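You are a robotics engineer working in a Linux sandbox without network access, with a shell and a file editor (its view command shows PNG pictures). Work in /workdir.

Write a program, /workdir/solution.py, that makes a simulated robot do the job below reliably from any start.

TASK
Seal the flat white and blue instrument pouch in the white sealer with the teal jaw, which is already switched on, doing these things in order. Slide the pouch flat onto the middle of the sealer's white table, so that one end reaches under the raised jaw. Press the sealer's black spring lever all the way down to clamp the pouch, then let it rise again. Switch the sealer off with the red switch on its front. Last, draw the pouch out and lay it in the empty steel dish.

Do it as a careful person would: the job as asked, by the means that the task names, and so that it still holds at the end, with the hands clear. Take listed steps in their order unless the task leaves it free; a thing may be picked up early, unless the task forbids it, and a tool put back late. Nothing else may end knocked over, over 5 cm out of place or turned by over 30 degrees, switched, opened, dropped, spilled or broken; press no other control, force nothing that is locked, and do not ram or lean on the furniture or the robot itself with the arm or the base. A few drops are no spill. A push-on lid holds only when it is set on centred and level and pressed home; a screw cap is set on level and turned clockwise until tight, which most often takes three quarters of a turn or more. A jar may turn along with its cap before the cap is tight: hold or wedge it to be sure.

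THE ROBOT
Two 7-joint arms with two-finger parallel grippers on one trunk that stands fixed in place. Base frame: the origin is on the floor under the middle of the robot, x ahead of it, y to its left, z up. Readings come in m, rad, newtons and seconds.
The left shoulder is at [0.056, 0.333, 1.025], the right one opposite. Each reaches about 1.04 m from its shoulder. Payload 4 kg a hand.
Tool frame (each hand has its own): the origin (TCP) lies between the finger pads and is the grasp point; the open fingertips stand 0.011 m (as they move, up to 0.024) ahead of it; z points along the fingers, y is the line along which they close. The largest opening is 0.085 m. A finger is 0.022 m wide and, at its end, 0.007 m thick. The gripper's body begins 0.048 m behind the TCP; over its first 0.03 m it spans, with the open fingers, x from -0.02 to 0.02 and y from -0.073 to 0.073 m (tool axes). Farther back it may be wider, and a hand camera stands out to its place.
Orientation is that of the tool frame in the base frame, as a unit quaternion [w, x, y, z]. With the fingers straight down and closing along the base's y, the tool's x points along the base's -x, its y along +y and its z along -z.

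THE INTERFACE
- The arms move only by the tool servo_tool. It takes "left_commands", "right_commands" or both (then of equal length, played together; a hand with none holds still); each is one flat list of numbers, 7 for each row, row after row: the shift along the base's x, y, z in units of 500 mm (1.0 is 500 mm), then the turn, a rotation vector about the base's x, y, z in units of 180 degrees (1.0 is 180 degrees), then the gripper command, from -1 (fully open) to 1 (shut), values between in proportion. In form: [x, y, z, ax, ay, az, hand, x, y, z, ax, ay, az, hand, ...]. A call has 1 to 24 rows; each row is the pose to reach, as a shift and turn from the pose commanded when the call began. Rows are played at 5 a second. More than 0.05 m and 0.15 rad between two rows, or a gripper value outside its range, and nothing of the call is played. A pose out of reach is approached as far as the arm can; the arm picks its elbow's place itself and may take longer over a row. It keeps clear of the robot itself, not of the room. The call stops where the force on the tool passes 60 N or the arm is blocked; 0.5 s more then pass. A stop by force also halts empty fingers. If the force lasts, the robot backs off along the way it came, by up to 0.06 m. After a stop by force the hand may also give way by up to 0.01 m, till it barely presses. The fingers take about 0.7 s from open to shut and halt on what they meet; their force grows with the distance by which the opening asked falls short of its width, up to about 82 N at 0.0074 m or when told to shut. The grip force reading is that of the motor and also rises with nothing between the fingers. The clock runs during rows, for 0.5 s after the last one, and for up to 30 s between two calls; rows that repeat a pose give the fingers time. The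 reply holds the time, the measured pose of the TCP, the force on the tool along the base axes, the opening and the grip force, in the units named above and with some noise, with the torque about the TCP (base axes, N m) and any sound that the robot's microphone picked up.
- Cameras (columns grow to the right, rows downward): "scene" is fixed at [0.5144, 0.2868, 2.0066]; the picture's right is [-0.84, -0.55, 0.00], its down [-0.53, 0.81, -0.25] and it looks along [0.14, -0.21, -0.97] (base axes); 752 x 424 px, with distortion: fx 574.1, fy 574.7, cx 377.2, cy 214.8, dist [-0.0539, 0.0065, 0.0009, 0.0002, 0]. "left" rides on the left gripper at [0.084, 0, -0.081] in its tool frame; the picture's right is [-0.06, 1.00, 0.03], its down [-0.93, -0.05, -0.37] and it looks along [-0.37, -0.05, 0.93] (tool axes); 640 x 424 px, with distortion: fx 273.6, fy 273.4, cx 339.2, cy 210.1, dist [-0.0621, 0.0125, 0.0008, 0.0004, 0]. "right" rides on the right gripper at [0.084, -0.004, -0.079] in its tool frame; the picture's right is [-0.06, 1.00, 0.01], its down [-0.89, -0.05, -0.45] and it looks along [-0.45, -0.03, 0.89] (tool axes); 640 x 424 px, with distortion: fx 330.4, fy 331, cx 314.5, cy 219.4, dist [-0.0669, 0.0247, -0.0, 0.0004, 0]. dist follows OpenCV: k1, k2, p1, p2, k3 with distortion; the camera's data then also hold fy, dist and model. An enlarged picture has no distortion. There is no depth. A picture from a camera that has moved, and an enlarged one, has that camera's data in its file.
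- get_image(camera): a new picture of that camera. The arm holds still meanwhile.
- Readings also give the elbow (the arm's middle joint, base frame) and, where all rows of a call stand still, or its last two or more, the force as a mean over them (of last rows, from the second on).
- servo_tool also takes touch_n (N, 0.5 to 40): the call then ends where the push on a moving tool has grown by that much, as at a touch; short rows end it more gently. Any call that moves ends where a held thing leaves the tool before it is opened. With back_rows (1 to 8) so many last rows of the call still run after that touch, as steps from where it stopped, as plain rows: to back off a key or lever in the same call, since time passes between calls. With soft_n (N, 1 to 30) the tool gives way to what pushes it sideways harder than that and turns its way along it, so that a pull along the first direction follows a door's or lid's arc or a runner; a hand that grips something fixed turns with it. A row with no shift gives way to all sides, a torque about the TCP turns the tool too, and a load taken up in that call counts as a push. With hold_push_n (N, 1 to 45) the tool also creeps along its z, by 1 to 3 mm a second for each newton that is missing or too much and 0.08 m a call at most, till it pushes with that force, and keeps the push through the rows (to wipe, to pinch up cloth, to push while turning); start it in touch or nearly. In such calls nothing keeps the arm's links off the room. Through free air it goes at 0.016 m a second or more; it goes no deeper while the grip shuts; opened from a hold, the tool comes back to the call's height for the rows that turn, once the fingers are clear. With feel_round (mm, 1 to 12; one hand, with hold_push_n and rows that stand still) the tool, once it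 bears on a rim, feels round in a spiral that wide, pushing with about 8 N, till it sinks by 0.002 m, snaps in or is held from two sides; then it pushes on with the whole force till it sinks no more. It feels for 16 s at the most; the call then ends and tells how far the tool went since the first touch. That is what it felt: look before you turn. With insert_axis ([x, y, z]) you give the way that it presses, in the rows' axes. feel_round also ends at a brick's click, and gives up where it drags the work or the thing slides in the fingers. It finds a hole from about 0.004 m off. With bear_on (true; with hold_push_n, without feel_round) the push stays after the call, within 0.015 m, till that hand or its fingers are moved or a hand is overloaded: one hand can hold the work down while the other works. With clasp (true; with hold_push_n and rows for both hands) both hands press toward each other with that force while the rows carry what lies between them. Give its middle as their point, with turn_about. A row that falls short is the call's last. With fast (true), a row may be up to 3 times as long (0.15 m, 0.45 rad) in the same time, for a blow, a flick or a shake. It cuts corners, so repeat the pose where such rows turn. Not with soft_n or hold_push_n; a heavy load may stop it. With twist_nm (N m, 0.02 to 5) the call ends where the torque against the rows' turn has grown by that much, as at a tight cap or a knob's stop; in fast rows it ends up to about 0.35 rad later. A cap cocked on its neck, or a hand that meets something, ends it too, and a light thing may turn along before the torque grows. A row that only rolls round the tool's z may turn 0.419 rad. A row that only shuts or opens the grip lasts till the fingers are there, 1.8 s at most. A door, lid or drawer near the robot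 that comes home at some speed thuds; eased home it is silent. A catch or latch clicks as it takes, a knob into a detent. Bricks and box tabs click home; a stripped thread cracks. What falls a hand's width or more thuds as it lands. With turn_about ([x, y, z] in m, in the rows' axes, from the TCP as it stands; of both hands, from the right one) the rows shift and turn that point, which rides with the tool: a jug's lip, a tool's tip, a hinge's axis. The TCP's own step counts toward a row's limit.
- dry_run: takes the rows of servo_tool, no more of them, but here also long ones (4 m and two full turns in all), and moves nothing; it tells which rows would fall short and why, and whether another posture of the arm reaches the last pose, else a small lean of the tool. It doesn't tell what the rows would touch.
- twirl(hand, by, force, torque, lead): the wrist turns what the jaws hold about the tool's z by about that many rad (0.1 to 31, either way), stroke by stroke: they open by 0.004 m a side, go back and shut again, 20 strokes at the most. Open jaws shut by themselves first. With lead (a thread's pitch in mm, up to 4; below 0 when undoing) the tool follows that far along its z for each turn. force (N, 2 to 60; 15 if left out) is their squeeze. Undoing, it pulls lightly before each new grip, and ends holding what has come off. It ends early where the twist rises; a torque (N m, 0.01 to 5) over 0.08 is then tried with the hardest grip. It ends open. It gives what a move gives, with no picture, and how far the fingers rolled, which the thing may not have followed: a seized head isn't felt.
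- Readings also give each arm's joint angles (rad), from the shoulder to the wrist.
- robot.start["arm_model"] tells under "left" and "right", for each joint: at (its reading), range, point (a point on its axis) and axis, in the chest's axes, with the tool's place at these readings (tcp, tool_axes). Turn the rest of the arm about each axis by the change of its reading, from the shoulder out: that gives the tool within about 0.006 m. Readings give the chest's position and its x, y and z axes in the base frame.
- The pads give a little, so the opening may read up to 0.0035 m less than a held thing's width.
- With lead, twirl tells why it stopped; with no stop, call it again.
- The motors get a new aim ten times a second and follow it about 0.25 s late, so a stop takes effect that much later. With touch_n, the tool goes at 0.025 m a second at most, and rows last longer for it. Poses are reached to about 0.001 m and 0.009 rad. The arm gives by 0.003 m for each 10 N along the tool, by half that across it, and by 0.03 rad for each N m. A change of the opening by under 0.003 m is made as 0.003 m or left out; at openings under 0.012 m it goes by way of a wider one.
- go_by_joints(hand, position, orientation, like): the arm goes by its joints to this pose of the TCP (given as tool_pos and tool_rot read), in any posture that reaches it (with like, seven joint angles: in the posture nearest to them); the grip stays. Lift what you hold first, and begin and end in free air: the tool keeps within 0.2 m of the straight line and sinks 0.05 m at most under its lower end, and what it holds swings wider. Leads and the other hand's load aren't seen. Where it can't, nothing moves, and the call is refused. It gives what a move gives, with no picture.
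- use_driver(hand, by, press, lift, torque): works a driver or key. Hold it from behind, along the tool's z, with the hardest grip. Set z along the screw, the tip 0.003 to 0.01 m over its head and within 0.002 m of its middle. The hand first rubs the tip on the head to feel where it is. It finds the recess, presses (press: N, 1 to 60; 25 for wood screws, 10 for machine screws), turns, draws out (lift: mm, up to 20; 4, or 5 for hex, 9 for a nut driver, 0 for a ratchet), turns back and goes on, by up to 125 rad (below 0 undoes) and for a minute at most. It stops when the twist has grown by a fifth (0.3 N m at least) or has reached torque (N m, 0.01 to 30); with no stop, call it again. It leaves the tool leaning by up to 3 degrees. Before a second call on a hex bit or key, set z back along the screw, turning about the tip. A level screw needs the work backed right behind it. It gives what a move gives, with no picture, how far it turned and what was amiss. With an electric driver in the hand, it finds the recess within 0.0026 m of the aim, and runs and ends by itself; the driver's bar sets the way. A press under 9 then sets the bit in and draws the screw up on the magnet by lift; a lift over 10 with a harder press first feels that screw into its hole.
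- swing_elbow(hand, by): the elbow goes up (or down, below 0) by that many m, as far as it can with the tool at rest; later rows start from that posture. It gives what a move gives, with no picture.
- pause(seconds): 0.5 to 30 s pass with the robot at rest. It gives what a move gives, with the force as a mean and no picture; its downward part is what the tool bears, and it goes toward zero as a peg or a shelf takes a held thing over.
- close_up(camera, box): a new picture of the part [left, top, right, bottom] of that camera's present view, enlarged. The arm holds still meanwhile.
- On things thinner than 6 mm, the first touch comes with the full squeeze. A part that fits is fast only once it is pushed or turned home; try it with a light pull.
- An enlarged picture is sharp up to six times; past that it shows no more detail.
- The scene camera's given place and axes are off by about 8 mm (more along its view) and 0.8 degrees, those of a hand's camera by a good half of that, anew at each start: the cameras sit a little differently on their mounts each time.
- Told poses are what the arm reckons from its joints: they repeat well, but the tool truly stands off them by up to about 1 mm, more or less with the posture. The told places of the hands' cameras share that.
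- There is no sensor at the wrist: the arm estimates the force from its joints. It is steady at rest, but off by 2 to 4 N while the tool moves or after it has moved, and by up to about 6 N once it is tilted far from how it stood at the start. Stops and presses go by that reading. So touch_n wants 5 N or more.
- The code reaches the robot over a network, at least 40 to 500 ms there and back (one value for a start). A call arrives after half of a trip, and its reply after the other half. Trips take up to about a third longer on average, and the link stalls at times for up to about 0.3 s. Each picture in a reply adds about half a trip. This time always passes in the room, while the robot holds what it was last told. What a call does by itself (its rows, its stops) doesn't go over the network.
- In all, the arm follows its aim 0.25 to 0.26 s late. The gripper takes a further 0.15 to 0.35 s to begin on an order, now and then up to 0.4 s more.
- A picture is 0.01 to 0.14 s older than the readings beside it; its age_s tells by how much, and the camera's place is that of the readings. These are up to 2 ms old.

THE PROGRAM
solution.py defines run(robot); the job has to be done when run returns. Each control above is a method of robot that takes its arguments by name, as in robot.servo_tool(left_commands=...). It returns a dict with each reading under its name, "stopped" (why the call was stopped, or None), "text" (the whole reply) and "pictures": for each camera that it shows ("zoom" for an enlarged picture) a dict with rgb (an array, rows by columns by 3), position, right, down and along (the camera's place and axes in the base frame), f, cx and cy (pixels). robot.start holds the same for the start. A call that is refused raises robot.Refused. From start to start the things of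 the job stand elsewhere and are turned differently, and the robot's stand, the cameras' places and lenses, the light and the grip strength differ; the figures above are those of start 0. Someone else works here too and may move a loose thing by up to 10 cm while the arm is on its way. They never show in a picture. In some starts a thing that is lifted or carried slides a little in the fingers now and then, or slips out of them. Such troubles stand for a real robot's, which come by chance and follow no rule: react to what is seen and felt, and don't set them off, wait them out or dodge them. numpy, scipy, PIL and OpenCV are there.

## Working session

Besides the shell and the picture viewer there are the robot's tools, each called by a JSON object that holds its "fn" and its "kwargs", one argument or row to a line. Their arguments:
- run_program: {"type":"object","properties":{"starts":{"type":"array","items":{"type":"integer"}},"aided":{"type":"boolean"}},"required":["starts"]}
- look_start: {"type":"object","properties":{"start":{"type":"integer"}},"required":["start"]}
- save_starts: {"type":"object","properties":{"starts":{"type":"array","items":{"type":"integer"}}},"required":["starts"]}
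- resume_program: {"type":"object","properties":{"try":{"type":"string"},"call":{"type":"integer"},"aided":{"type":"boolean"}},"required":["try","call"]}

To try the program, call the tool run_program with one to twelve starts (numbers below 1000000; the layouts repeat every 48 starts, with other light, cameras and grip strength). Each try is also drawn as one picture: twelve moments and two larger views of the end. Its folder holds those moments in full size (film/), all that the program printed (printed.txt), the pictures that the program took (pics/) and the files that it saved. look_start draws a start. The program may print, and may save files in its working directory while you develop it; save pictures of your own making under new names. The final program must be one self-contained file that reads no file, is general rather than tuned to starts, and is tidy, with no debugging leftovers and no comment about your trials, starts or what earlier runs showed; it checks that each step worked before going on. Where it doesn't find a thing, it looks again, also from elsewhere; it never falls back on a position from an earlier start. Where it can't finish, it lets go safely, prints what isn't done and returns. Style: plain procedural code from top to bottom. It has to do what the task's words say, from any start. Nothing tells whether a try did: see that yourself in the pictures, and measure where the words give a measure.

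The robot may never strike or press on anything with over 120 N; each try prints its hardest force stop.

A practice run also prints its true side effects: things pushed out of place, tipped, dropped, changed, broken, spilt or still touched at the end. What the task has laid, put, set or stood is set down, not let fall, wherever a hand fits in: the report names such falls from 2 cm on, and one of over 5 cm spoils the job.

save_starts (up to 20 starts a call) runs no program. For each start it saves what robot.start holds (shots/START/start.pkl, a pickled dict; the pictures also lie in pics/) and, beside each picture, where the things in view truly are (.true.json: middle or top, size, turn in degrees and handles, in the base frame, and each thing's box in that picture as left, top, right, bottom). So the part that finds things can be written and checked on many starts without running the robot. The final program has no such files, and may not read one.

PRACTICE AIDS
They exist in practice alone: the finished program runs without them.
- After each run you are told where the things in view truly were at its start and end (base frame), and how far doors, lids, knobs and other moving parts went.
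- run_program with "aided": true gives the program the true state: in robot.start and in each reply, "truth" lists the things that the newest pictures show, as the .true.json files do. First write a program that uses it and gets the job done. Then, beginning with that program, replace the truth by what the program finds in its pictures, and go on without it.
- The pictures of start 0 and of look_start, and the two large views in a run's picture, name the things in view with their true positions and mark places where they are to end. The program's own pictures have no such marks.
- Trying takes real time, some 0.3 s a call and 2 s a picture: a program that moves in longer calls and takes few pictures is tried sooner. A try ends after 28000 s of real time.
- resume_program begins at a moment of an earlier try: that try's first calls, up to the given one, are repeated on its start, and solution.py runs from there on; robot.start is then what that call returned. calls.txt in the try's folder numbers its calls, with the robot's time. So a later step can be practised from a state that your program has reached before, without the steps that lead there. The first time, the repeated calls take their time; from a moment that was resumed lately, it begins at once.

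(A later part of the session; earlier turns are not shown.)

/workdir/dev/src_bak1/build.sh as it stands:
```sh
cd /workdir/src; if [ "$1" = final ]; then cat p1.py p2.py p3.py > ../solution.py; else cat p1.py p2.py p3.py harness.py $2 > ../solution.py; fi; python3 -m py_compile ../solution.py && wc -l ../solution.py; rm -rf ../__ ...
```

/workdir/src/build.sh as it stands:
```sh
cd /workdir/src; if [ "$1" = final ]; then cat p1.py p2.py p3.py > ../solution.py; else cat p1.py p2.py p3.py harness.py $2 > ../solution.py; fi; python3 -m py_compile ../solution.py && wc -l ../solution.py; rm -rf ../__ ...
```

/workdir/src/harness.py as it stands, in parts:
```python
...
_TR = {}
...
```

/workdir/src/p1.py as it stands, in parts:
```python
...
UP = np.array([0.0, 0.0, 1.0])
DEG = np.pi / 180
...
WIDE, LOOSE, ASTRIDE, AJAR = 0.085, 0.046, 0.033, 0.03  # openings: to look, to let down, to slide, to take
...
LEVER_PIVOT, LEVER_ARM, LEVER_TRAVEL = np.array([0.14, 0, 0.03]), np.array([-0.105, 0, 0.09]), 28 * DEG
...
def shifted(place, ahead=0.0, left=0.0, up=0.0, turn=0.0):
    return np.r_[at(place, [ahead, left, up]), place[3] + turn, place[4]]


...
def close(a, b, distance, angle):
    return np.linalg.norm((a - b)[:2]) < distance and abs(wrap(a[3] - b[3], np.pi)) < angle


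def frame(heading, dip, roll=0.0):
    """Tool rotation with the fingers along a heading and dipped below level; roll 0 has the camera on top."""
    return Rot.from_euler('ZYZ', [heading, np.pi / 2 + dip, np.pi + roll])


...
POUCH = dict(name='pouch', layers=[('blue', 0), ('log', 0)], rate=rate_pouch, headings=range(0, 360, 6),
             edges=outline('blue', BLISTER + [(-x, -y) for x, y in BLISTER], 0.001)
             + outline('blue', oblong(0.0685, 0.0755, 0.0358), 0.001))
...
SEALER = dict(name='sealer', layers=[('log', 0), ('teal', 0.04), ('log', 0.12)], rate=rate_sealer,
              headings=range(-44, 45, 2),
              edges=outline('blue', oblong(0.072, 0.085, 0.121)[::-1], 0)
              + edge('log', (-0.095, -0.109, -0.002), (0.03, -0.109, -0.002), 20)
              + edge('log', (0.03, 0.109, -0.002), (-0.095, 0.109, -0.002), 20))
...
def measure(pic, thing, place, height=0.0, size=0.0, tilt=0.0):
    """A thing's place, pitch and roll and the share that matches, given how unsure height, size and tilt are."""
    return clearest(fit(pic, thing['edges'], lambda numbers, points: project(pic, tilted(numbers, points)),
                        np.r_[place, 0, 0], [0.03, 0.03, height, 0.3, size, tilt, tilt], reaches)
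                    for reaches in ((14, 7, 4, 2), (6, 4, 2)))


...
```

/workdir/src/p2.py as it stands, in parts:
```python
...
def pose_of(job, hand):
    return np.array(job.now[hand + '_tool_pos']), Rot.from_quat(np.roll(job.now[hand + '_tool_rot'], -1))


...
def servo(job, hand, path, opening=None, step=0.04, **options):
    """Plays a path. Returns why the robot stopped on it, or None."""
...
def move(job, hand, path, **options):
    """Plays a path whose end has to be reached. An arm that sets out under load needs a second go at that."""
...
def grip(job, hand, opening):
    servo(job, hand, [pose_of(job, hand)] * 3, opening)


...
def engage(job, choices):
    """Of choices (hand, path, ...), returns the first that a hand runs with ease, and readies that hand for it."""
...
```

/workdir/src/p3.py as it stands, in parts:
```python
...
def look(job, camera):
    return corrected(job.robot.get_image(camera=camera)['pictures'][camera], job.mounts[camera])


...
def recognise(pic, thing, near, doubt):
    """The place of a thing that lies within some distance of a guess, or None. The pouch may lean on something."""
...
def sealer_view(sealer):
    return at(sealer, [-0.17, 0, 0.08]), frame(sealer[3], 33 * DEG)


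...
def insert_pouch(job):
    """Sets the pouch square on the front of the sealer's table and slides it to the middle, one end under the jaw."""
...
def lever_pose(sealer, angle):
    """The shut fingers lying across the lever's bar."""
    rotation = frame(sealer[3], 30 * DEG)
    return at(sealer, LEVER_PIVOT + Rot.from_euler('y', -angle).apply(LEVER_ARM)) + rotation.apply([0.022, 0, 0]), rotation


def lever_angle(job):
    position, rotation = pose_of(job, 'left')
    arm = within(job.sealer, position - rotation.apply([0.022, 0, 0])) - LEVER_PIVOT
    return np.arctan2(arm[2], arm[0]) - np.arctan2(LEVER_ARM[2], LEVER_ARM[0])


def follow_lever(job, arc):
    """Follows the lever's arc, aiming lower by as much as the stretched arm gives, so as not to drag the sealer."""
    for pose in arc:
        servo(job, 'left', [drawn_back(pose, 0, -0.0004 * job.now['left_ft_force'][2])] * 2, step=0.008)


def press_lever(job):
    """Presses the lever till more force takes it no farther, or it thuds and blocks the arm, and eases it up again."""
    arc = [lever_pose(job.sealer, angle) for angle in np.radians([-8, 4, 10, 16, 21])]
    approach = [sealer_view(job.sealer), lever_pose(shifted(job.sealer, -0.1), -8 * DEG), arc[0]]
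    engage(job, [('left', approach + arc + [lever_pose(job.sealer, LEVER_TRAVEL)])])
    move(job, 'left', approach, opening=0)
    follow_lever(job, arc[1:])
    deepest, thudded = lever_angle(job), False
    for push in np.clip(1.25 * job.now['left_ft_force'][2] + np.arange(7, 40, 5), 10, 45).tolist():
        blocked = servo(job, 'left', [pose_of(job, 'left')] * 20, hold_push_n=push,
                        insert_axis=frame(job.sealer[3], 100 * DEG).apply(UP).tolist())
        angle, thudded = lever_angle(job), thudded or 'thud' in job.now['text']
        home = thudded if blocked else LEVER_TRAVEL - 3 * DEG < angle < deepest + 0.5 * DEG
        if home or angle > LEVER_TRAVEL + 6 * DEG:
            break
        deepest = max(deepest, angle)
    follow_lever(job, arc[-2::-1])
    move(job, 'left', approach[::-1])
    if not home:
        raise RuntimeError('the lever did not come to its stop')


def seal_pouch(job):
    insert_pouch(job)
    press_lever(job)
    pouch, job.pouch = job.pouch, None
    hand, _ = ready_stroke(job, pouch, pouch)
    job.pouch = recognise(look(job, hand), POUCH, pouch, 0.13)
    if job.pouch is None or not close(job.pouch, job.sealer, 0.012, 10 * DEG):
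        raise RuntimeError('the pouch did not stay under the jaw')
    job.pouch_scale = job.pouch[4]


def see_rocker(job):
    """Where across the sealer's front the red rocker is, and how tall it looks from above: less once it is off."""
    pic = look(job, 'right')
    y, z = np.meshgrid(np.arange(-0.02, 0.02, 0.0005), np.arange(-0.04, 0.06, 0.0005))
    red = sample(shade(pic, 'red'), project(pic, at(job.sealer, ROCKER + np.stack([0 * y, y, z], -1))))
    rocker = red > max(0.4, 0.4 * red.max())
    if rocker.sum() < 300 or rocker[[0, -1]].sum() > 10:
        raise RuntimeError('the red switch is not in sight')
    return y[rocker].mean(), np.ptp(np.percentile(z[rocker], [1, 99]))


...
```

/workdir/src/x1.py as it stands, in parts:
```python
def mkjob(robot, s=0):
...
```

```bash
cd /workdir; cat src/p1.py; ls runs | tail -30; cat dev/res.py; cat dev/lev.sh
```

```text
"""Seals the instrument pouch, switches the sealer off and lays the pouch in the steel dish.

The pouch is too thin to pinch off a top. So fingertips slide it until one end overhangs, and a hand takes
that end by its faces. A place is (x, y, z, heading, scale); a pose is (position, rotation) of a TCP.
"""
from contextlib import suppress
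from types import SimpleNamespace

import cv2
import numpy as np
from scipy.optimize import least_squares
from scipy.spatial.transform import Rotation as Rot

UP = np.array([0.0, 0.0, 1.0])
DEG = np.pi / 180
CELL = 0.0025  # side of a cell in plan views
WIDE, LOOSE, ASTRIDE, AJAR = 0.085, 0.046, 0.033, 0.03  # openings: to look, to let down, to slide, to take
SHALLOW, STEEP = 20 * DEG, 52 * DEG  # slopes of the held pouch: over an edge, over the dish
PARKED = {'left': np.array([0.29, 0.41, 1.15]), 'right': np.array([0.38, -0.33, 1.13])}

# Shapes, in each thing's own axes (ahead, left, up) and before its measured scale.
POUCH_HALF = np.array([0.085, 0.0375])
BLISTER = [(0.0653, 0.0), (0.0618, 0.011), (0.036, 0.0185), (0.0, 0.0197), (-0.036, 0.0185), (-0.0618, 0.011)]
DISH_HALF, DISH_FLOOR, DISH_RIM = np.array([0.09, 0.05]), 0.004, 0.016
TABLE_HALF, TABLE_HEIGHT = np.array([0.105, 0.109]), 0.05
LEVER_PIVOT, LEVER_ARM, LEVER_TRAVEL = np.array([0.14, 0, 0.03]), np.array([-0.105, 0, 0.09]), 28 * DEG
ROCKER = np.array([-0.1126, -0.075, -0.022])


# ---------------------------------------------------------------- geometry

def wrap(angle, period=2 * np.pi):
    return (angle + period / 2) % period - period / 2


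def at(place, points):
    """Base-frame position of points given in a place's axes."""
    return place[:3] + place[4] * np.asarray(points, float) @ Rot.from_euler('z', place[3]).as_matrix().T


def within(place, points):
    """Inverse of at()."""
    return (points - place[:3]) @ Rot.from_euler('z', place[3]).as_matrix() / place[4]


def shifted(place, ahead=0.0, left=0.0, up=0.0, turn=0.0):
    return np.r_[at(place, [ahead, left, up]), place[3] + turn, place[4]]


def facing(place, heading):
    """The same place of a two-ended thing, named by the end that points nearer to the heading."""
    return np.r_[place[:3], heading + wrap(place[3] - heading, np.pi), place[4]]


def apart(a, b):
    """How far the pouch's ends travel at most between two places."""
    return np.linalg.norm((a - b)[..., :2], axis=-1) + POUCH_HALF[0] * abs(wrap((a - b)[..., 3], np.pi))


def close(a, b, distance, angle):
    return np.linalg.norm((a - b)[:2]) < distance and abs(wrap(a[3] - b[3], np.pi)) < angle


def frame(heading, dip, roll=0.0):
    """Tool rotation with the fingers along a heading and dipped below level; roll 0 has the camera on top."""
    return Rot.from_euler('ZYZ', [heading, np.pi / 2 + dip, np.pi + roll])


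def tip_lead(opening):
    """How far the fingertips stand ahead of the TCP."""
    return np.sqrt(0.0575 ** 2 - (opening / 2 - 0.0056) ** 2) - 0.033


def tips_on(point, heading, dip, opening):
    """Pose in which the lowest edge of the fingertips rests on a point."""
    rotation = frame(heading, dip)
    return point - rotation.apply([-0.011 if dip < 85 * DEG else 0, 0, tip_lead(opening)]), rotation


def corner_on(point, heading, dip):
    """Pose in which the foremost edge of the shut fingertips is at a point."""
    rotation = frame(heading, dip)
    return point - rotation.apply([0.011, 0, tip_lead(0)]), rotation


def drawn_back(pose, back, up=0.0):
    return pose[0] - pose[1].apply([0, 0, back]) + up * UP, pose[1]


def dense(path, step=0.04):
    """The poses after a path's first, with more between them so that they lie a step apart at most."""
    poses = []
    for (a, a_turn), (b, b_turn) in zip(path, path[1:]):
        turn = (b_turn * a_turn.inv()).as_rotvec()
        n = 1 + int(max(np.linalg.norm(b - a) / step, np.linalg.norm(turn) / min(0.13, 7 * step)))
        poses += [(a + (b - a) * i / n, Rot.from_rotvec(turn * i / n) * a_turn) for i in range(1, n + 1)]
    return poses


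# ---------------------------------------------------------------- pictures

def project(pic, points):
    d = points - pic['position']
    z = np.maximum(d @ pic['along'], 1e-3)
    x, y = np.clip(d @ pic['right'] / z, -3, 3), np.clip(d @ pic['down'] / z, -3, 3)
    k1, k2, p1, p2, k3 = pic.get('dist', np.zeros(5))
    r = np.minimum(x * x + y * y, 3.0)
    s = 1 + r * (k1 + r * (k2 + r * k3))
    return np.stack([pic['cx'] + pic['f'] * (x * s + 2 * p1 * x * y + p2 * (r + 2 * x * x)),
                     pic['cy'] + pic.get('fy', pic['f']) * (y * s + p1 * (r + 2 * y * y) + 2 * p2 * x * y)], -1)


def shade(pic, kind):
    """One number a pixel: its brightness, the log of that, or how blue, teal or red it is."""
    r, g, b = cv2.split(cv2.GaussianBlur(np.asarray(pic['rgb'], np.float32), (0, 0), 0.7))
    grey = (r + g + b) / 3 + 15
    if kind == 'light':
        return grey / 128
    if kind == 'log':
        return np.log(grey)
    return {'blue': b - r, 'teal': np.minimum(g, b) - r, 'red': r - np.maximum(g, b)}[kind] / grey


def sample(image, pixels):
    pixels = pixels.astype(np.float32)
    return cv2.remap(image, pixels[..., 0], pixels[..., 1], cv2.INTER_LINEAR, borderMode=cv2.BORDER_REPLICATE)


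def in_view(pic, pixels, margin=1):
    rows, columns = pic['rgb'].shape[:2]
    return ((pixels >= margin) & (pixels <= [columns - 1 - margin, rows - 1 - margin])).all(-1)


def patch(plan, x0, x1, y0, y1):
    """For each cell of a plan view, the mean over a rectangle that lies so far from it."""
    size = [2 * int(abs(d) / CELL / 2) + 1 for d in (x1 - x0, y1 - y0)]
    shift = [-round(c / 2 / CELL) for c in (y0 + y1, x0 + x1)]
    return np.roll(cv2.blur(plan, size), shift, (0, 1))


def rate_pouch(blue, log):
    """A long pale blue blister between white margins, and a deep blue stripe ahead of it."""
    margins = [(x, x + 0.04, s * 0.025, s * 0.035) for x in (-0.055, -0.02, 0.02) for s in (-1, 1)]
    white = np.max([patch(blue, *m) for m in margins + [(-0.082, -0.072, -0.03, 0.03)]], 0)
    blister = np.min([patch(blue, x, x + 0.036, -0.015, 0.015) for x in (-0.054, -0.018, 0.018)], 0)
    stripe = np.min([patch(blue, 0.068, 0.075, s * 0.01, s * 0.034) for s in (-1, 1)], 0)
    even = np.exp(-np.ptp([patch(log, *m) for m in margins], axis=0))
    return even * np.sqrt(np.maximum(blister - white, 0) * np.maximum(stripe - white, 0))


def rate_dish(log):
    """Four sharp rim lines round a smooth floor."""
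    gx, gy = [cv2.Sobel(log, -1, i, 1 - i, scale=0.125) for i in (1, 0)]
    ends, sides = np.abs(gx) - np.abs(gy), np.abs(gy) - np.abs(gx)
    rims = [patch(ends, s * 0.083, s * 0.092, -0.035, 0.035) for s in (-1, 1)]
    rims += [patch(sides, 0, e * 0.075, s * 0.043, s * 0.052) for s in (-1, 1) for e in (-1, 1)]
    floor = patch(np.hypot(gx, gy), -0.06, 0.06, -0.024, 0.024)
    return np.exp(np.mean(np.log(np.maximum(rims, 1e-4)), 0)) - floor


def rate_sealer(table, teal, bar):
    """Two teal cheeks, a teal jaw between them and a black bar above, behind a white table."""
    plain = patch(teal, -0.07, -0.03, -0.08, 0.08)
    cheeks = [patch(teal, 0.095, 0.15, s * 0.145, s * 0.165) for s in (-1, 1)]
    colour = (cheeks[0] + cheeks[1] + patch(teal, 0.06, 0.09, -0.12, 0.12)) / 3 - plain
    black = np.max([patch(bar, 0.027, 0.043, y - 0.03, y + 0.03) for y in (-0.1, 0, 0.1)], 0)
    return np.sqrt(np.maximum(colour, 0) * np.maximum(patch(table, -0.09, -0.01, -0.1, 0.1) - black, 0))


def edge(kind, a, b, n):
    """n points from a to b. Seen from the camera, the shade is higher on the left of that way."""
    a, b = np.array(a, float), np.array(b, float)
    return [(kind, p, p + 0.001 * (b - a) / np.linalg.norm(b - a)) for p in np.linspace(a, b, n)]


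def outline(kind, corners, z):
    """Edges of a level polygon: anticlockwise where the shade is higher inside it, else clockwise."""
    corners = [np.array([x, y, z]) for x, y in corners]
    return [point for a, b in zip(corners, corners[1:] + corners[:1])
            for point in edge(kind, a + 0.15 * (b - a), b - 0.15 * (b - a), 2 + int(np.linalg.norm(b - a) / 0.006))]


def oblong(near, far, half_width):
    return [(near, -half_width), (far, -half_width), (far, half_width), (near, half_width)]


POUCH = dict(name='pouch', layers=[('blue', 0), ('log', 0)], rate=rate_pouch, headings=range(0, 360, 6),
             edges=outline('blue', BLISTER + [(-x, -y) for x, y in BLISTER], 0.001)
             + outline('blue', oblong(0.0685, 0.0755, 0.0358), 0.001))
DISH = dict(name='dish', layers=[('log', 0.014)], rate=rate_dish, headings=range(0, 180, 4),
            edges=outline('log', oblong(-0.0875, 0.0875, 0.0473)[::-1], 0.015))
SEALER = dict(name='sealer', layers=[('log', 0), ('teal', 0.04), ('log', 0.12)], rate=rate_sealer,
              headings=range(-44, 45, 2),
              edges=outline('blue', oblong(0.072, 0.085, 0.121)[::-1], 0)
              + edge('log', (-0.095, -0.109, -0.002), (0.03, -0.109, -0.002), 20)
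              + edge('log', (0.03, 0.109, -0.002), (-0.095, 0.109, -0.002), 20))


def search(pic, thing, zone, extent):
    """The best-rated place for a thing in a level zone."""
    n = int((np.hypot(*extent) + 0.19) / CELL)
    x, y = np.meshgrid(*[np.arange(-n, n + 1) * CELL] * 2)
    grid = at(zone, np.stack([x, y, 0 * x], -1))
    plans = [sample(shade(pic, kind), project(pic, grid + height * UP)) for kind, height in thing['layers']]
    seen = np.float32(in_view(pic, project(pic, grid)) & (abs(x) <= extent[0]) & (abs(y) <= extent[1]))
    best, place = -np.inf, zone
    for heading in thing['headings']:
        turn = cv2.getRotationMatrix2D((n, n), heading, 1)
        valid, *turned = [cv2.warpAffine(plan, turn, x.shape) for plan in [seen] + plans]
        rating = np.where(valid > 0.5, thing['rate'](*turned), -np.inf)
        cell = np.unravel_index(rating.argmax(), rating.shape)
        if rating[cell] > best:
            best, place = rating[cell], shifted(shifted(zone, turn=heading * DEG), x[cell], y[cell])
    return place


def fit(pic, edges, pixels_of, guess, spread, reaches):
    """Moves a model's edges onto those of the picture. Returns its numbers and the share that matches."""
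    kinds, points, ahead = [np.array(column) for column in zip(*edges)]
    images = {kind: shade(pic, kind) for kind in set(kinds)}
    change = np.zeros(len(guess))
    for reach in reaches:
        pixels = pixels_of(guess + change * spread, points)
        along = pixels_of(guess + change * spread, ahead) - pixels
        normal = along[:, ::-1] * [1, -1] / (np.linalg.norm(along, axis=1, keepdims=True) + 1e-9)
        steps = np.arange(-reach - 1, reach + 1.01, 0.25)
        lines = pixels[:, None] + steps[:, None] * normal[:, None]
        values = sum(sample(image, lines) * (kinds == kind)[:, None] for kind, image in images.items())
        rise = values[:, 8:] - values[:, :-8]
        peak = (rise * (1 - 0.3 * (steps[4:-4] / reach) ** 2)).argmax(1)
        weight = np.maximum(rise, 0) ** 2 * (np.abs(np.arange(rise.shape[1]) - peak[:, None]) <= 6) + 1e-12
        found = pixels + normal * (weight @ steps[4:-4] / weight.sum(1))[:, None]
        usable = in_view(pic, found, 3) & (rise.max(1) > 0.035)

        def misses(c):
            return ((pixels_of(guess + c * spread, points) - found) * normal).sum(1)[usable]

        change = least_squares(lambda c: np.r_[misses(c), 0.5 * c.repeat(4)], change,
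                               loss='cauchy', f_scale=max(0.5, reach / 5)).x
    return guess + change * spread, np.sum(np.abs(misses(change)) < 1.5) / len(points)


def tilted(numbers, points):
    """Like at(), for a place that is followed by a pitch and a roll."""
    return at(numbers, Rot.from_euler('YX', numbers[5:]).apply(points))


def measure(pic, thing, place, height=0.0, size=0.0, tilt=0.0):
    """A thing's place, pitch and roll and the share that matches, given how unsure height, size and tilt are."""
    return clearest(fit(pic, thing['edges'], lambda numbers, points: project(pic, tilted(numbers, points)),
                        np.r_[place, 0, 0], [0.03, 0.03, height, 0.3, size, tilt, tilt], reaches)
                    for reaches in ((14, 7, 4, 2), (6, 4, 2)))


def clearest(fits):
    return max(fits, key=lambda found: found[1])


def corrected(pic, error):
    """The picture with its camera shifted and turned by six numbers, in the camera's own axes."""
    axes = np.array([pic['right'], pic['down'], pic['along']])
    right, down, along = Rot.from_rotvec(error[3:] @ axes).apply(axes)
    return dict(pic, position=pic['position'] + error[:3] @ axes, right=right, down=down, along=along)


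def mount_error(pic, pose, opening):
    """How a hand's camera truly sits, from the outline of its own finger pads, and the share that matches."""
    y, z = opening / 2, tip_lead(opening)
    edges = []
    for a, b, n in [((-0.011, y, z - 0.03), (-0.011, y, z - 0.004), 12), ((-0.008, y, z), (0.008, y, z), 10),
                    ((0.011, y + 0.0014, z - 0.003), (0.011, y + 0.0014, z - 0.025), 10)]:
        ends = pose[0] + pose[1].apply([a, b, np.multiply(b, (1, -1, 1)), np.multiply(a, (1, -1, 1))])
        edges += edge('light', *ends[:2], n) + edge('light', *ends[2:], n)
    _, points, ahead = [np.array(column) for column in zip(*edges)]
    along = project(pic, ahead) - project(pic, points)
    normal = 3 * along[:, ::-1] * [1, -1] / np.linalg.norm(along, axis=1, keepdims=True)
    shifts = np.mgrid[-14:15, -14:15, -18:19:2].reshape(3, -1).T / 1000
    pixels = project(pic, points - (shifts @ [pic['right'], pic['down'], pic['along']])[:, None])
    log = shade(pic, 'log')
    contrast = np.minimum(sample(log, pixels + normal) - sample(log, pixels - normal), 1.2).mean(1)
    return fit(pic, edges, lambda error, p: project(corrected(pic, error), p),
               np.r_[shifts[contrast.argmax()], 0, 0, 0], [0.01] * 3 + [0.004] * 3, (5, 3, 2))


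015_start0
016_start6
017_start0
018_start0
019_start0
020_start1
020_start2
020_start31
020_start4
020_start5
020_start7
021_start5
022_start10
022_start21
022_start31
022_start7
022_start8
022_start9
023_start21
024_start21
025_start21
026_start21
027_start21
028_start0
028_start11
028_start12
028_start13
028_start14
028_start20
029_start13
import sys,glob,re
for d in sorted(glob.glob(f'/workdir/runs/{sys.argv[1]}*'),key=lambda s:int(s.split('start')[1])):
    L=open(d+'/log.txt').read().split('\n'); print('==',d[14:],L[-2][:30])
    print('  rocker',[re.sub(r'\s+',' ',l.split('ROCKER')[1]).split('] [')[0] for l in L if 'ROCKER' in l])
    print('  lever',[re.search(r'F (\[.*?\])',l).group(1).split()[-1][:-1]+('T' if 'thud' in l else '')+('B' if 'blocked' in l else '') for l in L if 'press_lever ser' in l][4:-4],
          'strokes',sum('slide/drag ser' in l for l in L)//2,'nudges',sum('lay_in_dish/drag ser' in l for l in L)//2,'refused',sum('REFUSED' in l for l in L),'dry',sum('DRY' in l for l in L),
          'mount',[l.split()[-1] for l in L if 'MOUNT' in l], 'minshare', min(float(re.search(r'share (\S+)',l).group(1)) for l in L if 'MEASURE pouch' in l))
    m=[l for l in L if 'MEASURE' in l][-4:]
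    for l in m[0:1]+m[3:]: print('  ',re.sub(r'\s+',' ',l[10:]))
for r in $*; do echo == $r; grep -h -A2 "press_lever.* ser" /workdir/runs/$r/log.txt | grep -v TRUE | sed -E 's/ [a-z_\/]* ser l//; s/ q \[[^]]*\]//; s/ o 0.0 [0-9.]+//; s/\(left hand\).*blocked.*/BLOCKED/' | tr -d '\n' | sed -E 's/ +/ /g; s/(LEVER [-0-9]+\.[0-9]( ANGLE [-0-9]+\.[0-9])?)/\1\n/g' | head -14; done
```

```bash
cd /workdir; ls runs/029*; sh dev/lev.sh runs/029_start13 | cut -c1-220
```

```text
calls.txt
film
film.png
log.txt
pics
pics.jsonl
printed.txt
solution.py
== runs/029_start13grep: /workdir/runs/runs/029_start13/log.txt: No such file or directory
```

```bash
cd /workdir; grep -A3 "press_lever" runs/029_start13/log.txt | grep -v TRUE | cut -c1-260 | head -70; echo; for r in 028_start11 028_start13 022_start21 021_start5 028_start0 028_start12; do sh dev/lev.sh $r | cut -c1-200; done
```

```text
4 press_lever ser l 218.5 [0.9313, 0.234, 1.0565] F [-0.6, -1.4, -0.9] o 0.0 59.0 q [0.2, 0.8, 0.0, 1.0, 0.6, 0.3, -0.7]  
      LEVER -0.0
5 press_lever/follow_lever ser l 220.0 [0.9154, 0.234, 1.0432] F [8.0, -0.5, 4.0] o 0.0 66.0 q [0.3, 0.8, 0.2, 1.2, 0.6, 0.2, -0.8]  
      LEVER -0.0
6 press_lever/follow_lever ser l 221.6 [0.9047, 0.2339, 1.0311] F [8.3, -0.1, 11.5] o 0.0 67.4 q [0.3, 0.8, 0.2, 1.2, 0.6, 0.1, -0.8]  
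      LEVER 6.7
7 press_lever/follow_lever ser l 223.1 [0.8957, 0.2334, 1.018] F [1.1, 2.3, 21.9] o 0.0 66.8 q [0.3, 0.8, 0.3, 1.3, 0.6, 0.1, -0.8]  
      LEVER 13.1
8 press_lever/follow_lever ser l 225.2 [0.8998, 0.2319, 1.0167] F [12.5, 0.6, 13.3] o 0.0 66.9 q [0.4, 0.8, 0.3, 1.3, 0.5, 0.0, -0.8]  stopped in row 5 (left hand): the arm was blocked; the commanded pose is now the measured one
      LEVER 12.2
   ANGLE 13.3
9 press_lever ser l 229.7 [0.8947, 0.232, 1.0079] F [2.9, 0.8, 22.8] o 0.0 66.7 q [0.4, 0.8, 0.4, 1.3, 0.5, -0.0, -0.8]  
      LEVER 16.5
   ANGLE 17.5
10 press_lever ser l 234.8 [0.8971, 0.2317, 1.0155] F [12.8, 0.0, 13.8] o 0.0 66.4 q [0.4, 0.8, 0.4, 1.3, 0.5, -0.1, -0.8]  stopped in row 20 (left hand): the arm was blocked; the commanded pose is now the measured one
      LEVER 12.8
   ANGLE 14.2
11 press_lever ser l 239.8 [0.8937, 0.2315, 1.0102] F [11.6, 0.4, 17.8] o 0.0 67.4 q [0.5, 0.8, 0.5, 1.4, 0.4, -0.2, -0.8]  stopped in row 20 (left hand): the arm was blocked; the commanded pose is now the measured one
      LEVER 15.1
   ANGLE 16.8
12 press_lever ser l 244.9 [0.89, 0.2313, 1.0051] F [13.6, -0.1, 18.3] o 0.0 66.5 q [0.5, 0.9, 0.6, 1.5, 0.3, -0.3, -0.8] thud stopped in row 20 (left hand): the arm was blocked; the commanded pose is now the measured one
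      LEVER 17.7
   ANGLE 19.3
13 press_lever/follow_lever ser l 246.2 [0.8936, 0.2313, 1.0084] F [2.9, 0.8, 22.9] o 0.0 67.1 q [0.4, 0.8, 0.3, 1.3, 0.5, 0.0, -0.8]  
      LEVER 15.5
14 press_lever/follow_lever ser l 247.4 [0.9028, 0.2319, 1.0135] F [-0.4, -1.3, 21.9] o 0.0 66.6 q [0.3, 0.8, 0.3, 1.2, 0.5, 0.1, -0.7]  
      LEVER 11.6
15 press_lever/follow_lever ser l 248.7 [0.9098, 0.2321, 1.0236] F [-4.4, -2.6, 20.2] o 0.0 67.1 q [0.3, 0.8, 0.2, 1.2, 0.5, 0.1, -0.7]  
      LEVER 6.8
16 press_lever/follow_lever ser l 250.5 [0.9313, 0.236, 1.0328] F [0.8, -1.7, 7.9] o 0.0 58.9 q [0.2, 0.9, 0.1, 1.1, 0.5, 0.2, -0.6]  
      LEVER -0.0
17 press_lever ser l 252.8 [0.7022, 0.2286, 0.9743] F [0.7, -1.2, -0.2] o 0.0 58.8 q [0.8, 0.6, 0.8, 2.0, 0.4, -0.3, -0.8]  
      LEVER -0.0
18 press_lever ser l 253.6 [0.7024, 0.2256, 0.9841] F [0.8, -1.3, -0.8] o 0.0 58.6 q [0.9, 0.6, 0.8, 2.0, 0.4, -0.3, -0.8]  
      LEVER -0.0
19 park ser l 254.7 [0.6856, 0.2247, 1.0608] F [2.6, 0.1, -1.6] o 0.0 58.7 q [0.9, 0.4, 0.8, 1.9, 0.4, -0.0, -0.7]  
20 park ser l 257.7 [0.2895, 0.4105, 1.1502] F [-0.4, -1.3, -1.3] o 0.0 58.7 q [0.4, -0.2, 0.6, 1.7, 0.1, 1.6, 0.1]  

== 028_start11
117 244.7 [0.8865, 0.1612, 1.0667] F [-0.7, 0.1, -3.2] LEVER -0.0
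118 246.2 [0.8716, 0.1602, 1.056] F [0.6, 1.3, -1.5] LEVER -0.0
119 247.8 [0.8648, 0.1601, 1.0472] F [10.1, -0.8, 7.1] LEVER 3.9
120 249.5 [0.8522, 0.1598, 1.0305] F [10.1, 0.2, 14.7] LEVER 12.4
121 251.2 [0.8432, 0.1595, 1.0131] F [3.2, 1.3, 24.9] LEVER 20.6 ANGLE 20.9
122 254.0 [0.8408, 0.1594, 1.008] F [-5.9, 2.0, 30.7] LEVER 22.9 ANGLE 23.1
123 257.2 [0.8483, 0.1594, 1.0198] F [13.7, -2.0, 16.4] stopped in row 10 BLOCKED LEVER 17.2 ANGLE 17.6
124 260.4 [0.8496, 0.1593, 1.0185] F [13.7, -2.3, 16.5] thud stopped in row 10 BLOCKED LEVER 17.4
--125 261.6 [0.8507, 0.1591, 1.0191] F [13.2, -1.1, 14.8] LEVER 17.0
126 262.9 [0.8588, 0.1591, 1.0324] F [11.1, -1.7, 8.8] LEVER 10.4
127 264.4 [0.8708, 0.1597, 1.0477] F [8.4, -1.2, 3.3] LEVER 2.5
128 265.9 [0.8825, 0.1618, 1.0599] F [-0.6, 0.1, -1.5] LEVER -0.0
129 269.0 [0.6564, 0.1528, 0.9958] F [-0.1, 0.2, -0.4] LEVER -0.0
131 271.0 [0.7116, 0.16, 1.0149] F [-0.3, 0.4, -2.0] o 0.0851 0.1 
== 028_start13
113 233.1 [0.9335, 0.2341, 1.0575] F [-1.7, -2.2, 0.3] LEVER -0.0
114 234.4 [0.9188, 0.233, 1.0421] F [0.0, -0.1, -0.3] LEVER -0.0
115 235.8 [0.9119, 0.2335, 1.0364] F [10.9, 0.2, 5.9] LEVER 3.3
116 237.3 [0.8997, 0.2327, 1.0201] F [10.0, 1.4, 14.3] LEVER 11.6
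117 238.9 [0.8896, 0.2329, 1.0021] F [2.3, 0.2, 26.6] LEVER 20.2 ANGLE 20.6
118 241.9 [0.8963, 0.2324, 1.0142] F [12.1, 0.5, 14.3] stopped in row 10 BLOCKED LEVER 14.0
--119 245.0 [0.9006, 0.232, 1.0103] F [11.8, -0.2, 16.9] stopped in row 10 BLOCKED LEVER 14.1
--120 248.0 [0.8972, 0.2317, 1.006] F [6.8, -0.5, 19.6] stopped in row 10 BLOCKED LEVER 16.1
--121 249.0 [0.8998, 0.2319, 1.0084] F [7.1, -1.8, 18.0] LEVER 14.5
122 250.1 [0.9069, 0.2322, 1.0192] F [11.2, -1.6, 11.3] LEVER 9.0
123 251.5 [0.9176, 0.2328, 1.0339] F [9.2, -3.7, 5.1] LEVER 1.5
124 252.9 [0.9299, 0.2367, 1.0487] F [0.1, -1.4, -0.3] LEVER -0.0
125 255.2 [0.7029, 0.2256, 0.9845] F [0.9, -1.6, -1.0] LEVER -0.0
126 256.2 [0.6865, 0.2243, 1.0613] F [1.5, -2.4, 0.3] --141 278.7 [0.9329, 0.2342, 1.0567] F [-0.6, -0.2, 0.1] LEVER -0.0
== 022_start21
109 220.3 [0.9605, 0.0589, 1.0564] F [3.2, 0.3, 0.4] LEVER -0.0
110 222.5 [0.9483, 0.0612, 1.0403] F [5.0, -0.6, 1.7] LEVER -0.0
111 223.8 [0.9387, 0.0621, 1.0346] F [10.9, -1.9, 7.4] LEVER 4.0
112 225.4 [0.9267, 0.063, 1.0182] F [11.0, -1.1, 14.2] LEVER 12.4
113 227.1 [0.9191, 0.0626, 0.9977] F [7.2, 2.3, 22.0] LEVER 21.3 ANGLE 21.6
114 229.9 [0.9197, 0.0612, 0.9837] F [7.6, 0.3, 25.0] LEVER 26.3 ANGLE 27.1
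115 233.0 [0.925, 0.0607, 1.0012] F [12.1, -0.8, 17.8] thud stopped in row 10 BLOCKED LEVER 18.2
--116 233.8 [0.9277, 0.0604, 1.0052] F [15.7, -3.1, 13.0] LEVER 16.1
117 235.0 [0.9342, 0.0612, 1.0194] F [12.1, -4.0, 9.4] LEVER 9.6
118 236.4 [0.9447, 0.0615, 1.0359] F [10.0, -1.8, 4.7] LEVER 1.5
119 237.7 [0.9593, 0.0611, 1.0469] F [3.1, -0.2, 0.6] LEVER -0.0
120 240.1 [0.7313, 0.0761, 0.9832] F [3.6, -1.0, 1.0] LEVER -0.0
122 241.4 [0.7874, 0.0738, 1.0017] F [3.5, -1.4, 0.3] o 0.0848 0.1 
== 021_start5
== 028_start0
124 239.0 [0.8988, 0.2834, 1.0618] F [1.1, 1.0, -0.8] LEVER -0.0
125 240.4 [0.8857, 0.2844, 1.0486] F [2.5, 0.0, 0.9] LEVER -0.0
126 242.0 [0.8736, 0.2839, 1.0349] F [4.2, 0.8, 3.3] LEVER 7.6
127 243.5 [0.8638, 0.2836, 1.0183] F [1.6, 1.6, 6.8] LEVER 15.5
128 245.0 [0.8577, 0.2831, 0.9979] F [1.6, 0.8, 8.8] LEVER 24.2 ANGLE 24.0
129 247.7 [0.8581, 0.283, 0.989] F [-0.2, 2.1, 14.4] thud LEVER 27.4 ANGLE 27.6
130 250.3 [0.8591, 0.283, 0.9885] F [-1.6, 2.1, 20.4] LEVER 27.4 ANGLE 27.7
131 251.8 [0.8638, 0.2829, 0.9979] F [5.5, -0.2, 6.9] LEVER 22.9
132 253.5 [0.8736, 0.2837, 1.0256] F [6.3, -0.5, 1.2] LEVER 10.9
133 255.0 [0.8833, 0.2846, 1.0458] F [2.3, 0.5, 0.3] LEVER 1.5
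134 257.1 [0.8988, 0.286, 1.0612] F [2.0, -0.2, -2.0] LEVER -0.0
135 259.5 [0.6703, 0.278, 0.9894] F [1.4, 0.1, -1.2] LEVER -0.0
137 260.9 [0.7226, 0.2799, 1.0083] F [1.3, -0.7, -0.3] o 0.0772 0.1 
== 028_start12
121 285.1 [0.9396, 0.044, 1.0704] F [-0.7, -0.2, 1.8] LEVER -0.0
122 286.8 [0.9256, 0.0451, 1.0571] F [0.4, 1.5, 2.4] LEVER -0.0
123 288.7 [0.9141, 0.047, 1.0413] F [-0.6, 2.3, 5.8] LEVER 8.0
124 290.4 [0.905, 0.0483, 1.0247] F [1.0, 0.9, 6.6] LEVER 15.8
125 292.1 [0.8979, 0.0489, 1.0065] F [0.1, 2.2, 9.1] LEVER 24.0 ANGLE 24.1
126 295.1 [0.8989, 0.0477, 0.9967] F [1.1, 2.5, 15.1] thud LEVER 27.4 ANGLE 27.9
127 298.0 [0.8997, 0.0476, 0.9963] F [1.8, 2.4, 20.8] LEVER 27.4 ANGLE 28.1
128 299.7 [0.9035, 0.0471, 1.0046] F [2.8, 0.1, 5.2] LEVER 23.5
129 301.7 [0.9125, 0.048, 1.0371] F [0.8, 2.1, 2.6] LEVER 9.9
130 303.2 [0.9252, 0.0448, 1.0552] F [-0.5, 1.5, 2.2] LEVER 0.6
131 304.7 [0.94, 0.0451, 1.0699] F [-0.5, 1.4, 2.1] LEVER -0.0
132 307.2 [0.7112, 0.07, 0.9997] F [-0.6, 1.1, 2.5] LEVER -0.0
134 309.1 [0.7619, 0.0639, 1.0151] F [-0.4, 1.4, 1.7] o 0.0851 0.3 
```

```bash
cd /workdir; cut -c1-200 src/xb.py; echo ------; tail -n +21 src/x1.py | cut -c1-200; echo -----; tail -15 solution.py | cut -c1-200; head -5 runs/029_start13/log.txt | cut -c1-200; head -3 runs/029_start13/calls.txt | cut -c1-200;  grep -n "press_lever" runs/028_start13/log.txt | head -3 | cut -c1-150; grep -c . runs/029_start13/calls.txt
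```

```text
def mkjob(robot, s=0):
    import pickle
    now = robot.pause(seconds=0.5)
    st = {'arm_model': {'left': {'at': [-0.92118, 0.37856, -1.67395, 1.35769, 0.38781, 1.80589, 2.47627], 'range': [[-3.05433, 3.05433], [-2.19911, 2.19911], [-3.05433, 3.05433], [0.03491, 2.53073], [
    job = SimpleNamespace(robot=robot, now=now, opening={h: (now[h + '_opening'] if now[h + '_opening'] > .003 else 0) for h in PARKED},
                          mounts=dict.fromkeys(['left', 'right', 'scene'], np.zeros(6)), pouch=None, holder=None)
    job.opening = {h: min(v, WIDE) for h, v in job.opening.items()}
    if 'arm_model' in st:
        job.arms = {hand: {key: np.array(value, float) for key, value in dict(st['arm_model'][hand], chest=st['chest position']).items()} for hand in PARKED}
    robot.get_image(camera='scene')
    t = _TR['sealer table']; job.sealer = np.array(t['top'] + [(t['yaw'] + 90) * DEG, 1])
    return job
def tp(z, h=0):
    t = _TR['instrument pouch']; return facing(np.array(t['centre'][:2] + [z, (t['yaw'] + 90) * DEG, 1]), h)
def td(h=0):
    t = _TR['instrument dish']; return facing(np.array(t['centre'][:2] + [t['foot_top_z'][0], t['yaw'] * DEG, 1]), h)
def state(job, h, tag, hd):
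    t = _TR['instrument pouch']; D = td(hd); c = within(D, np.array(t['centre'])); p, R = pose_of(job, h)
    print(tag, 'centre', (c * 1000).round(), 'tilt', t['tilt'], 'far %.0f' % (1000 * (c[0] + .085 * np.cos(t['tilt'] * DEG) - .0045 * np.sin(t['tilt'] * DEG))), 'foot %.0f' % (1000 * (t['foot_top_z'][
------

def _run(robot):
    job = mkjob(robot)
    press_lever(job)
    rng = np.random.default_rng(1); arm = job.arms['left']; park(job)
    for spot in [PARKED['left'], np.array([.4, .3, 1.15]), np.array([.46, .22, 1.22])]:
        print('spot', spot)
        servo(job, 'left', [(spot, pose_of(job, 'left')[1])])
        for i in range(14):
            ready = spot, frame(rng.uniform(-3, 3), 90 * DEG)
            P = postures(arm, [ready, (np.array([.6, .2, 1.]), ready[1])], .1)
            if not P: continue
            q = P[rng.integers(len(P))]; q0 = np.array(job.now['left_joint angles'])
            print('ok ' if by_joints(job, 'left', ready, like=q.tolist()) else 'NO ', *q0.round(1), '->', *q.round(1))
-----
    print(tag, 'centre', (c * 1000).round(), 'tilt', t['tilt'], 'far %.0f' % (1000 * (c[0] + .085 * np.cos(t['tilt'] * DEG) - .0045 * np.sin(t['tilt'] * DEG))), 'foot %.0f' % (1000 * (t['foot_top_z'][

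def _run(robot):
    job = mkjob(robot)
    press_lever(job)
    rng = np.random.default_rng(1); arm = job.arms['left']; park(job)
    for spot in [PARKED['left'], np.array([.4, .3, 1.15]), np.array([.46, .22, 1.22])]:
        print('spot', spot)
        servo(job, 'left', [(spot, pose_of(job, 'left')[1])])
        for i in range(14):
            ready = spot, frame(rng.uniform(-3, 3), 90 * DEG)
            P = postures(arm, [ready, (np.array([.6, .2, 1.]), ready[1])], .1)
            if not P: continue
            q = P[rng.integers(len(P))]; q0 = np.array(job.now['left_joint angles'])
            print('ok ' if by_joints(job, 'left', ready, like=q.tolist()) else 'NO ', *q0.round(1), '->', *q.round(1))
1 mkjob pau r 215.8 [0.3803, -0.3298, 1.1302] F [-0.4, 0.3, -2.0] o 0.03 0.2 q [-0.1, 0.0, -0.1, 1.6, -0.0, 1.6, 0.0]  
      TRUE [0.561, 0.061, 0.858] 2.0 0 [0.854, 0.863] intool [ 189. -385.  275.]
2 mkjob get_image scene P [0.561, 0.061, 0.858] 2.0 0 [0.854, 0.863] D [0.692, -0.153, 0.862] -128.0
4 press_lever ser l 218.5 [0.9313, 0.234, 1.0565] F [-0.6, -1.4, -0.9] o 0.0 59.0 q [0.2, 0.8, 0.0, 1.0, 0.6, 0.3, -0.7]  
      LEVER -0.0
1 1.8 s servo_tool
2 7.0 s servo_tool
3 7.0 s get_image
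152:113 seal_pouch/press_lever ser l 233.1 [0.9335, 0.2341, 1.0575] F [-1.7, -2.2, 0.3] o 0.0 58.7 q [0.2, 0.8, 0.0, 1.0, 0.6, 0.3, -0.7]  
154:114 seal_pouch/press_lever ser l 234.4 [0.9188, 0.233, 1.0421] F [0.0, -0.1, -0.3] o 0.0 59.0 q [0.2, 0.8, 0.1, 1.1, 0.6, 0.2, -0.8]  
156:115 seal_pouch/press_lever ser l 235.8 [0.9119, 0.2335, 1.0364] F [10.9, 0.2, 5.9] o 0.0 66.7 q [0.3, 0.8, 0.2, 1.2, 0.6, 0.1, -0.8]  
170
```

```bash
cd /workdir; tail -3 runs/029_start13/log.txt | cut -c1-100; sed -n '108,116p' runs/029_start13/calls.txt
python3 - <<'E'
import re
p='/workdir/src/p3.py'; s=open(p).read()
a=s.index('def follow_lever'); b=s.index('def see_rocker')
s=s[:a]+'''def press_lever(job):
    """Presses the lever till it thuds home or more force takes it no farther, and eases it up again."""
    arc = [lever_pose(job.sealer, angle) for angle in np.radians([-8, 4, 10, 16])]
    approach = [sealer_view(job.sealer), lever_pose(shifted(job.sealer, -0.1), -8 * DEG), arc[0]]
    engage(job, [('left', approach + arc + [lever_pose(job.sealer, LEVER_TRAVEL)])])
    move(job, 'left', approach, opening=0)
    servo(job, 'left', arc[1:], step=0.006)
    for push in np.clip(2.5 * job.now['left_ft_force'][2] + np.arange(8, 40, 6), 12, 45).tolist():
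        before = lever_angle(job)
        blocked = servo(job, 'left', [pose_of(job, 'left')] * 20, hold_push_n=push, bear_on=True,
                        insert_axis=frame(job.sealer[3], 100 * DEG).apply(UP).tolist())
        home = 'thud' in job.now['text'] or not blocked and LEVER_TRAVEL - 3 * DEG < lever_angle(job) < before + 0.5 * DEG
        if home or lever_angle(job) > LEVER_TRAVEL + 6 * DEG:
            break
    servo(job, 'left', arc[::-1], step=0.006)
    move(job, 'left', approach[::-1])
    if not home:
        raise RuntimeError('the lever did not come to its stop')


def seal_pouch(job):
    """Clamps the pouch, and sees afterwards that it still lies in the middle with its end under the jaw."""
    insert_pouch(job)
    pouch, job.pouch = job.pouch, None
    press_lever(job)
    grip(job, 'left', WIDE)
    pic = look(job, 'left')
    sealer, share = measure(pic, SEALER, job.sealer)
    if share > 0.55:
        job.sealer = sealer[:5]
    job.pouch = recognise(pic, POUCH, pouch, 0.13)
    if job.pouch is None or not close(job.pouch, job.sealer, 0.012, 10 * DEG):
        raise RuntimeError('the pouch did not stay under the jaw')
    job.pouch_scale = job.pouch[4]


'''+s[b:]
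open(p,'w').write(s)
E
cat > src/x3.py <<'E'

def _run(robot):
    job = mkjob(robot)
    print(_TR['sealer table']['top'])
    press_lever(job)
    robot.get_image(camera='left'); print(_TR['sealer table']['top'])
E
cat src/xb.py src/x3.py > src/x1.py; sh src/build.sh dev x1.py
```

```text
58 by_joints go_ l 540.4 [0.4603, 0.22, 1.22] F [-0.6, -1.8, 0.7] o 0.0 58.8 q [0.8, 0.3, 0.9, 1.0, 
59 by_joints go_ l 554.2 [0.4597, 0.2199, 1.2199] F [-0.9, -0.3, 0.2] o 0.0 59.5 q [0.3, 0.3, 0.0, 1
cpu 2.934913612
108 213.3 s servo_tool
109 213.3 s dry_run
110 214.7 s servo_tool
111 214.8 s get_image
112 215.8 s pause
113 215.9 s get_image
114 216.0 s dry_run
115 218.5 s servo_tool
116 220.0 s servo_tool
1088 ../solution.py
```

{"fn": "resume_program", "kwargs": {
  "try": "028_start13",
  "call": 111,
  "aided": true
}}

```text
start 13: the program ran to its end; ended at 238 s after 11 calls; force stops 0; side effects: none; picture: runs/030_start13/film.png
truly, at the start (base frame, m): instrument pouch middle [0.674, 0.346, 0.858], turned -41.0 degrees; sealer table top [0.872, 0.232, 0.904], turned -88.0 degrees; sealer lever middle [0.933, 0.234, 0.979], turned to -0.0 degrees (shut 0.0, open 28.0); pouch sealer power switch middle [0.767, 0.153, 0.882], turned to 12.0 degrees (shut -12.0, open 12.0); instrument dish middle [0.692, -0.153, 0.862], turned -128.0 degrees; autoclave vent valve middle [0.614, 0.593, 0.939], turned to 0.0 degrees (shut 0.0, open 90.0); autoclave door middle [0.628, 0.794, 0.995], turned to 0.0 degrees (shut 0.0, open 105.0)
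truly, at the end (base frame, m): instrument pouch middle [0.561, 0.061, 0.858], turned -88.0 degrees; sealer table top [0.868, 0.231, 0.904], turned -88.0 degrees; sealer lever middle [0.929, 0.233, 0.979], turned to -0.0 degrees (shut 0.0, open 28.0); pouch sealer power switch middle [0.762, 0.153, 0.882], turned to 12.0 degrees (shut -12.0, open 12.0); instrument dish middle [0.692, -0.153, 0.862], turned -128.0 degrees; pouch sealer middle [0.893, 0.232, 0.904], turned -88.0 degrees; cleaning drawer middle [0.726, 0.337, 0.711], slid to 0.0 (shut 0.0, open 0.45); autoclave vent valve middle [0.614, 0.593, 0.939], turned to 0.0 degrees (shut 0.0, open 90.0); ultrasonic bath lid middle [0.898, -0.138, 0.989], turned to -0.0 degrees (shut 0.0, open 100.0); ultrasonic bath middle [0.901, -0.138, 0.919], turned -88.0 degrees; pouch sealer cord middle [1.09, 0.041, 0.883]
truly, parts that move: sealer lever turns from 0 (shut) to 28 (open) degrees: -0 at the start, -0 to 17.5 on the way, -0 at the end; pouch sealer power switch turns from -12 (shut) to 12 (open) degrees: 12 at the start, 12 to 12 on the way, 12 at the end; autoclave vent valve turns from 0 (shut) to 90 (open) degrees: 0 at the start, 0 to 0 on the way, 0 at the end; autoclave door turns from 0 (shut) to 105 (open) degrees: 0 at the start, 0 to 0 on the way, 0 at the end; cleaning drawer slides from 0 (shut) to 450 (open) mm: 0 at the start, 0 to 0 on the way, 0 at the end; ultrasonic bath lid turns from 0 (shut) to 100 (open) degrees: -0 at the start, -0 to -0 on the way, -0 at the end
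[0.872, 0.232, 0.904]
[0.868, 0.231, 0.904]
```

```bash
cd /workdir; grep -v TRUE runs/030_start13/log.txt | cut -c1-260
```

```text
1 mkjob pau r 215.8 [0.3804, -0.33, 1.13] F [-0.4, 0.3, -2.0] o 0.03 0.1 q [-0.1, 0.0, -0.1, 1.6, -0.0, 1.6, 0.0]  
2 mkjob get_image scene P [0.561, 0.061, 0.858] 2.0 0 [0.854, 0.863] D [0.692, -0.153, 0.862] -128.0
4 press_lever ser l 218.3 [0.9314, 0.234, 1.0571] F [-0.9, -1.7, -1.1] o 0.0 59.2 q [0.2, 0.8, 0.0, 1.0, 0.6, 0.3, -0.7]  
      LEVER -0.0
5 press_lever ser l 221.1 [0.9024, 0.2338, 1.0272] F [12.6, -0.4, 10.4] o 0.0 66.5 q [0.3, 0.8, 0.3, 1.3, 0.6, 0.0, -0.8]  
      LEVER 8.5
   ANGLE 9.0
6 press_lever ser l 226.1 [0.8971, 0.2326, 1.012] F [11.3, -0.6, 16.8] o 0.0 66.8 q [0.4, 0.8, 0.5, 1.3, 0.5, -0.1, -0.9]  stopped in row 20 (left hand): the arm was blocked; the commanded pose is now the measured one
      LEVER 14.6
   ANGLE 15.5
   ANGLE 15.5
7 press_lever ser l 231.2 [0.8932, 0.2319, 1.0056] F [10.6, 0.5, 20.3] o 0.0 66.9 q [0.5, 0.9, 0.6, 1.4, 0.4, -0.2, -0.8] thud stopped in row 20 (left hand): the arm was blocked; the commanded pose is now the measured one
      LEVER 17.5
8 press_lever ser l 234.7 [0.9251, 0.2337, 1.0359] F [-1.6, -0.5, 2.5] o 0.0 58.5 q [0.2, 0.8, 0.1, 1.1, 0.5, 0.3, -0.7]  
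      LEVER -0.0
9 press_lever ser l 237.0 [0.7027, 0.2269, 0.9803] F [0.6, -0.7, 0.1] o 0.0 58.6 q [0.9, 0.6, 0.8, 2.0, 0.4, -0.3, -0.8]  
      LEVER -0.0
10 press_lever ser l 237.8 [0.7015, 0.2257, 0.9839] F [-0.7, -1.8, 0.2] o 0.0 58.3 q [0.9, 0.6, 0.8, 2.0, 0.4, -0.3, -0.8]  
      LEVER -0.0
11  get_image left P [0.561, 0.061, 0.858] 2.0 0 [0.854, 0.863] D [0.692, -0.153, 0.862] -128.0
cpu 0.07054807300000004
```

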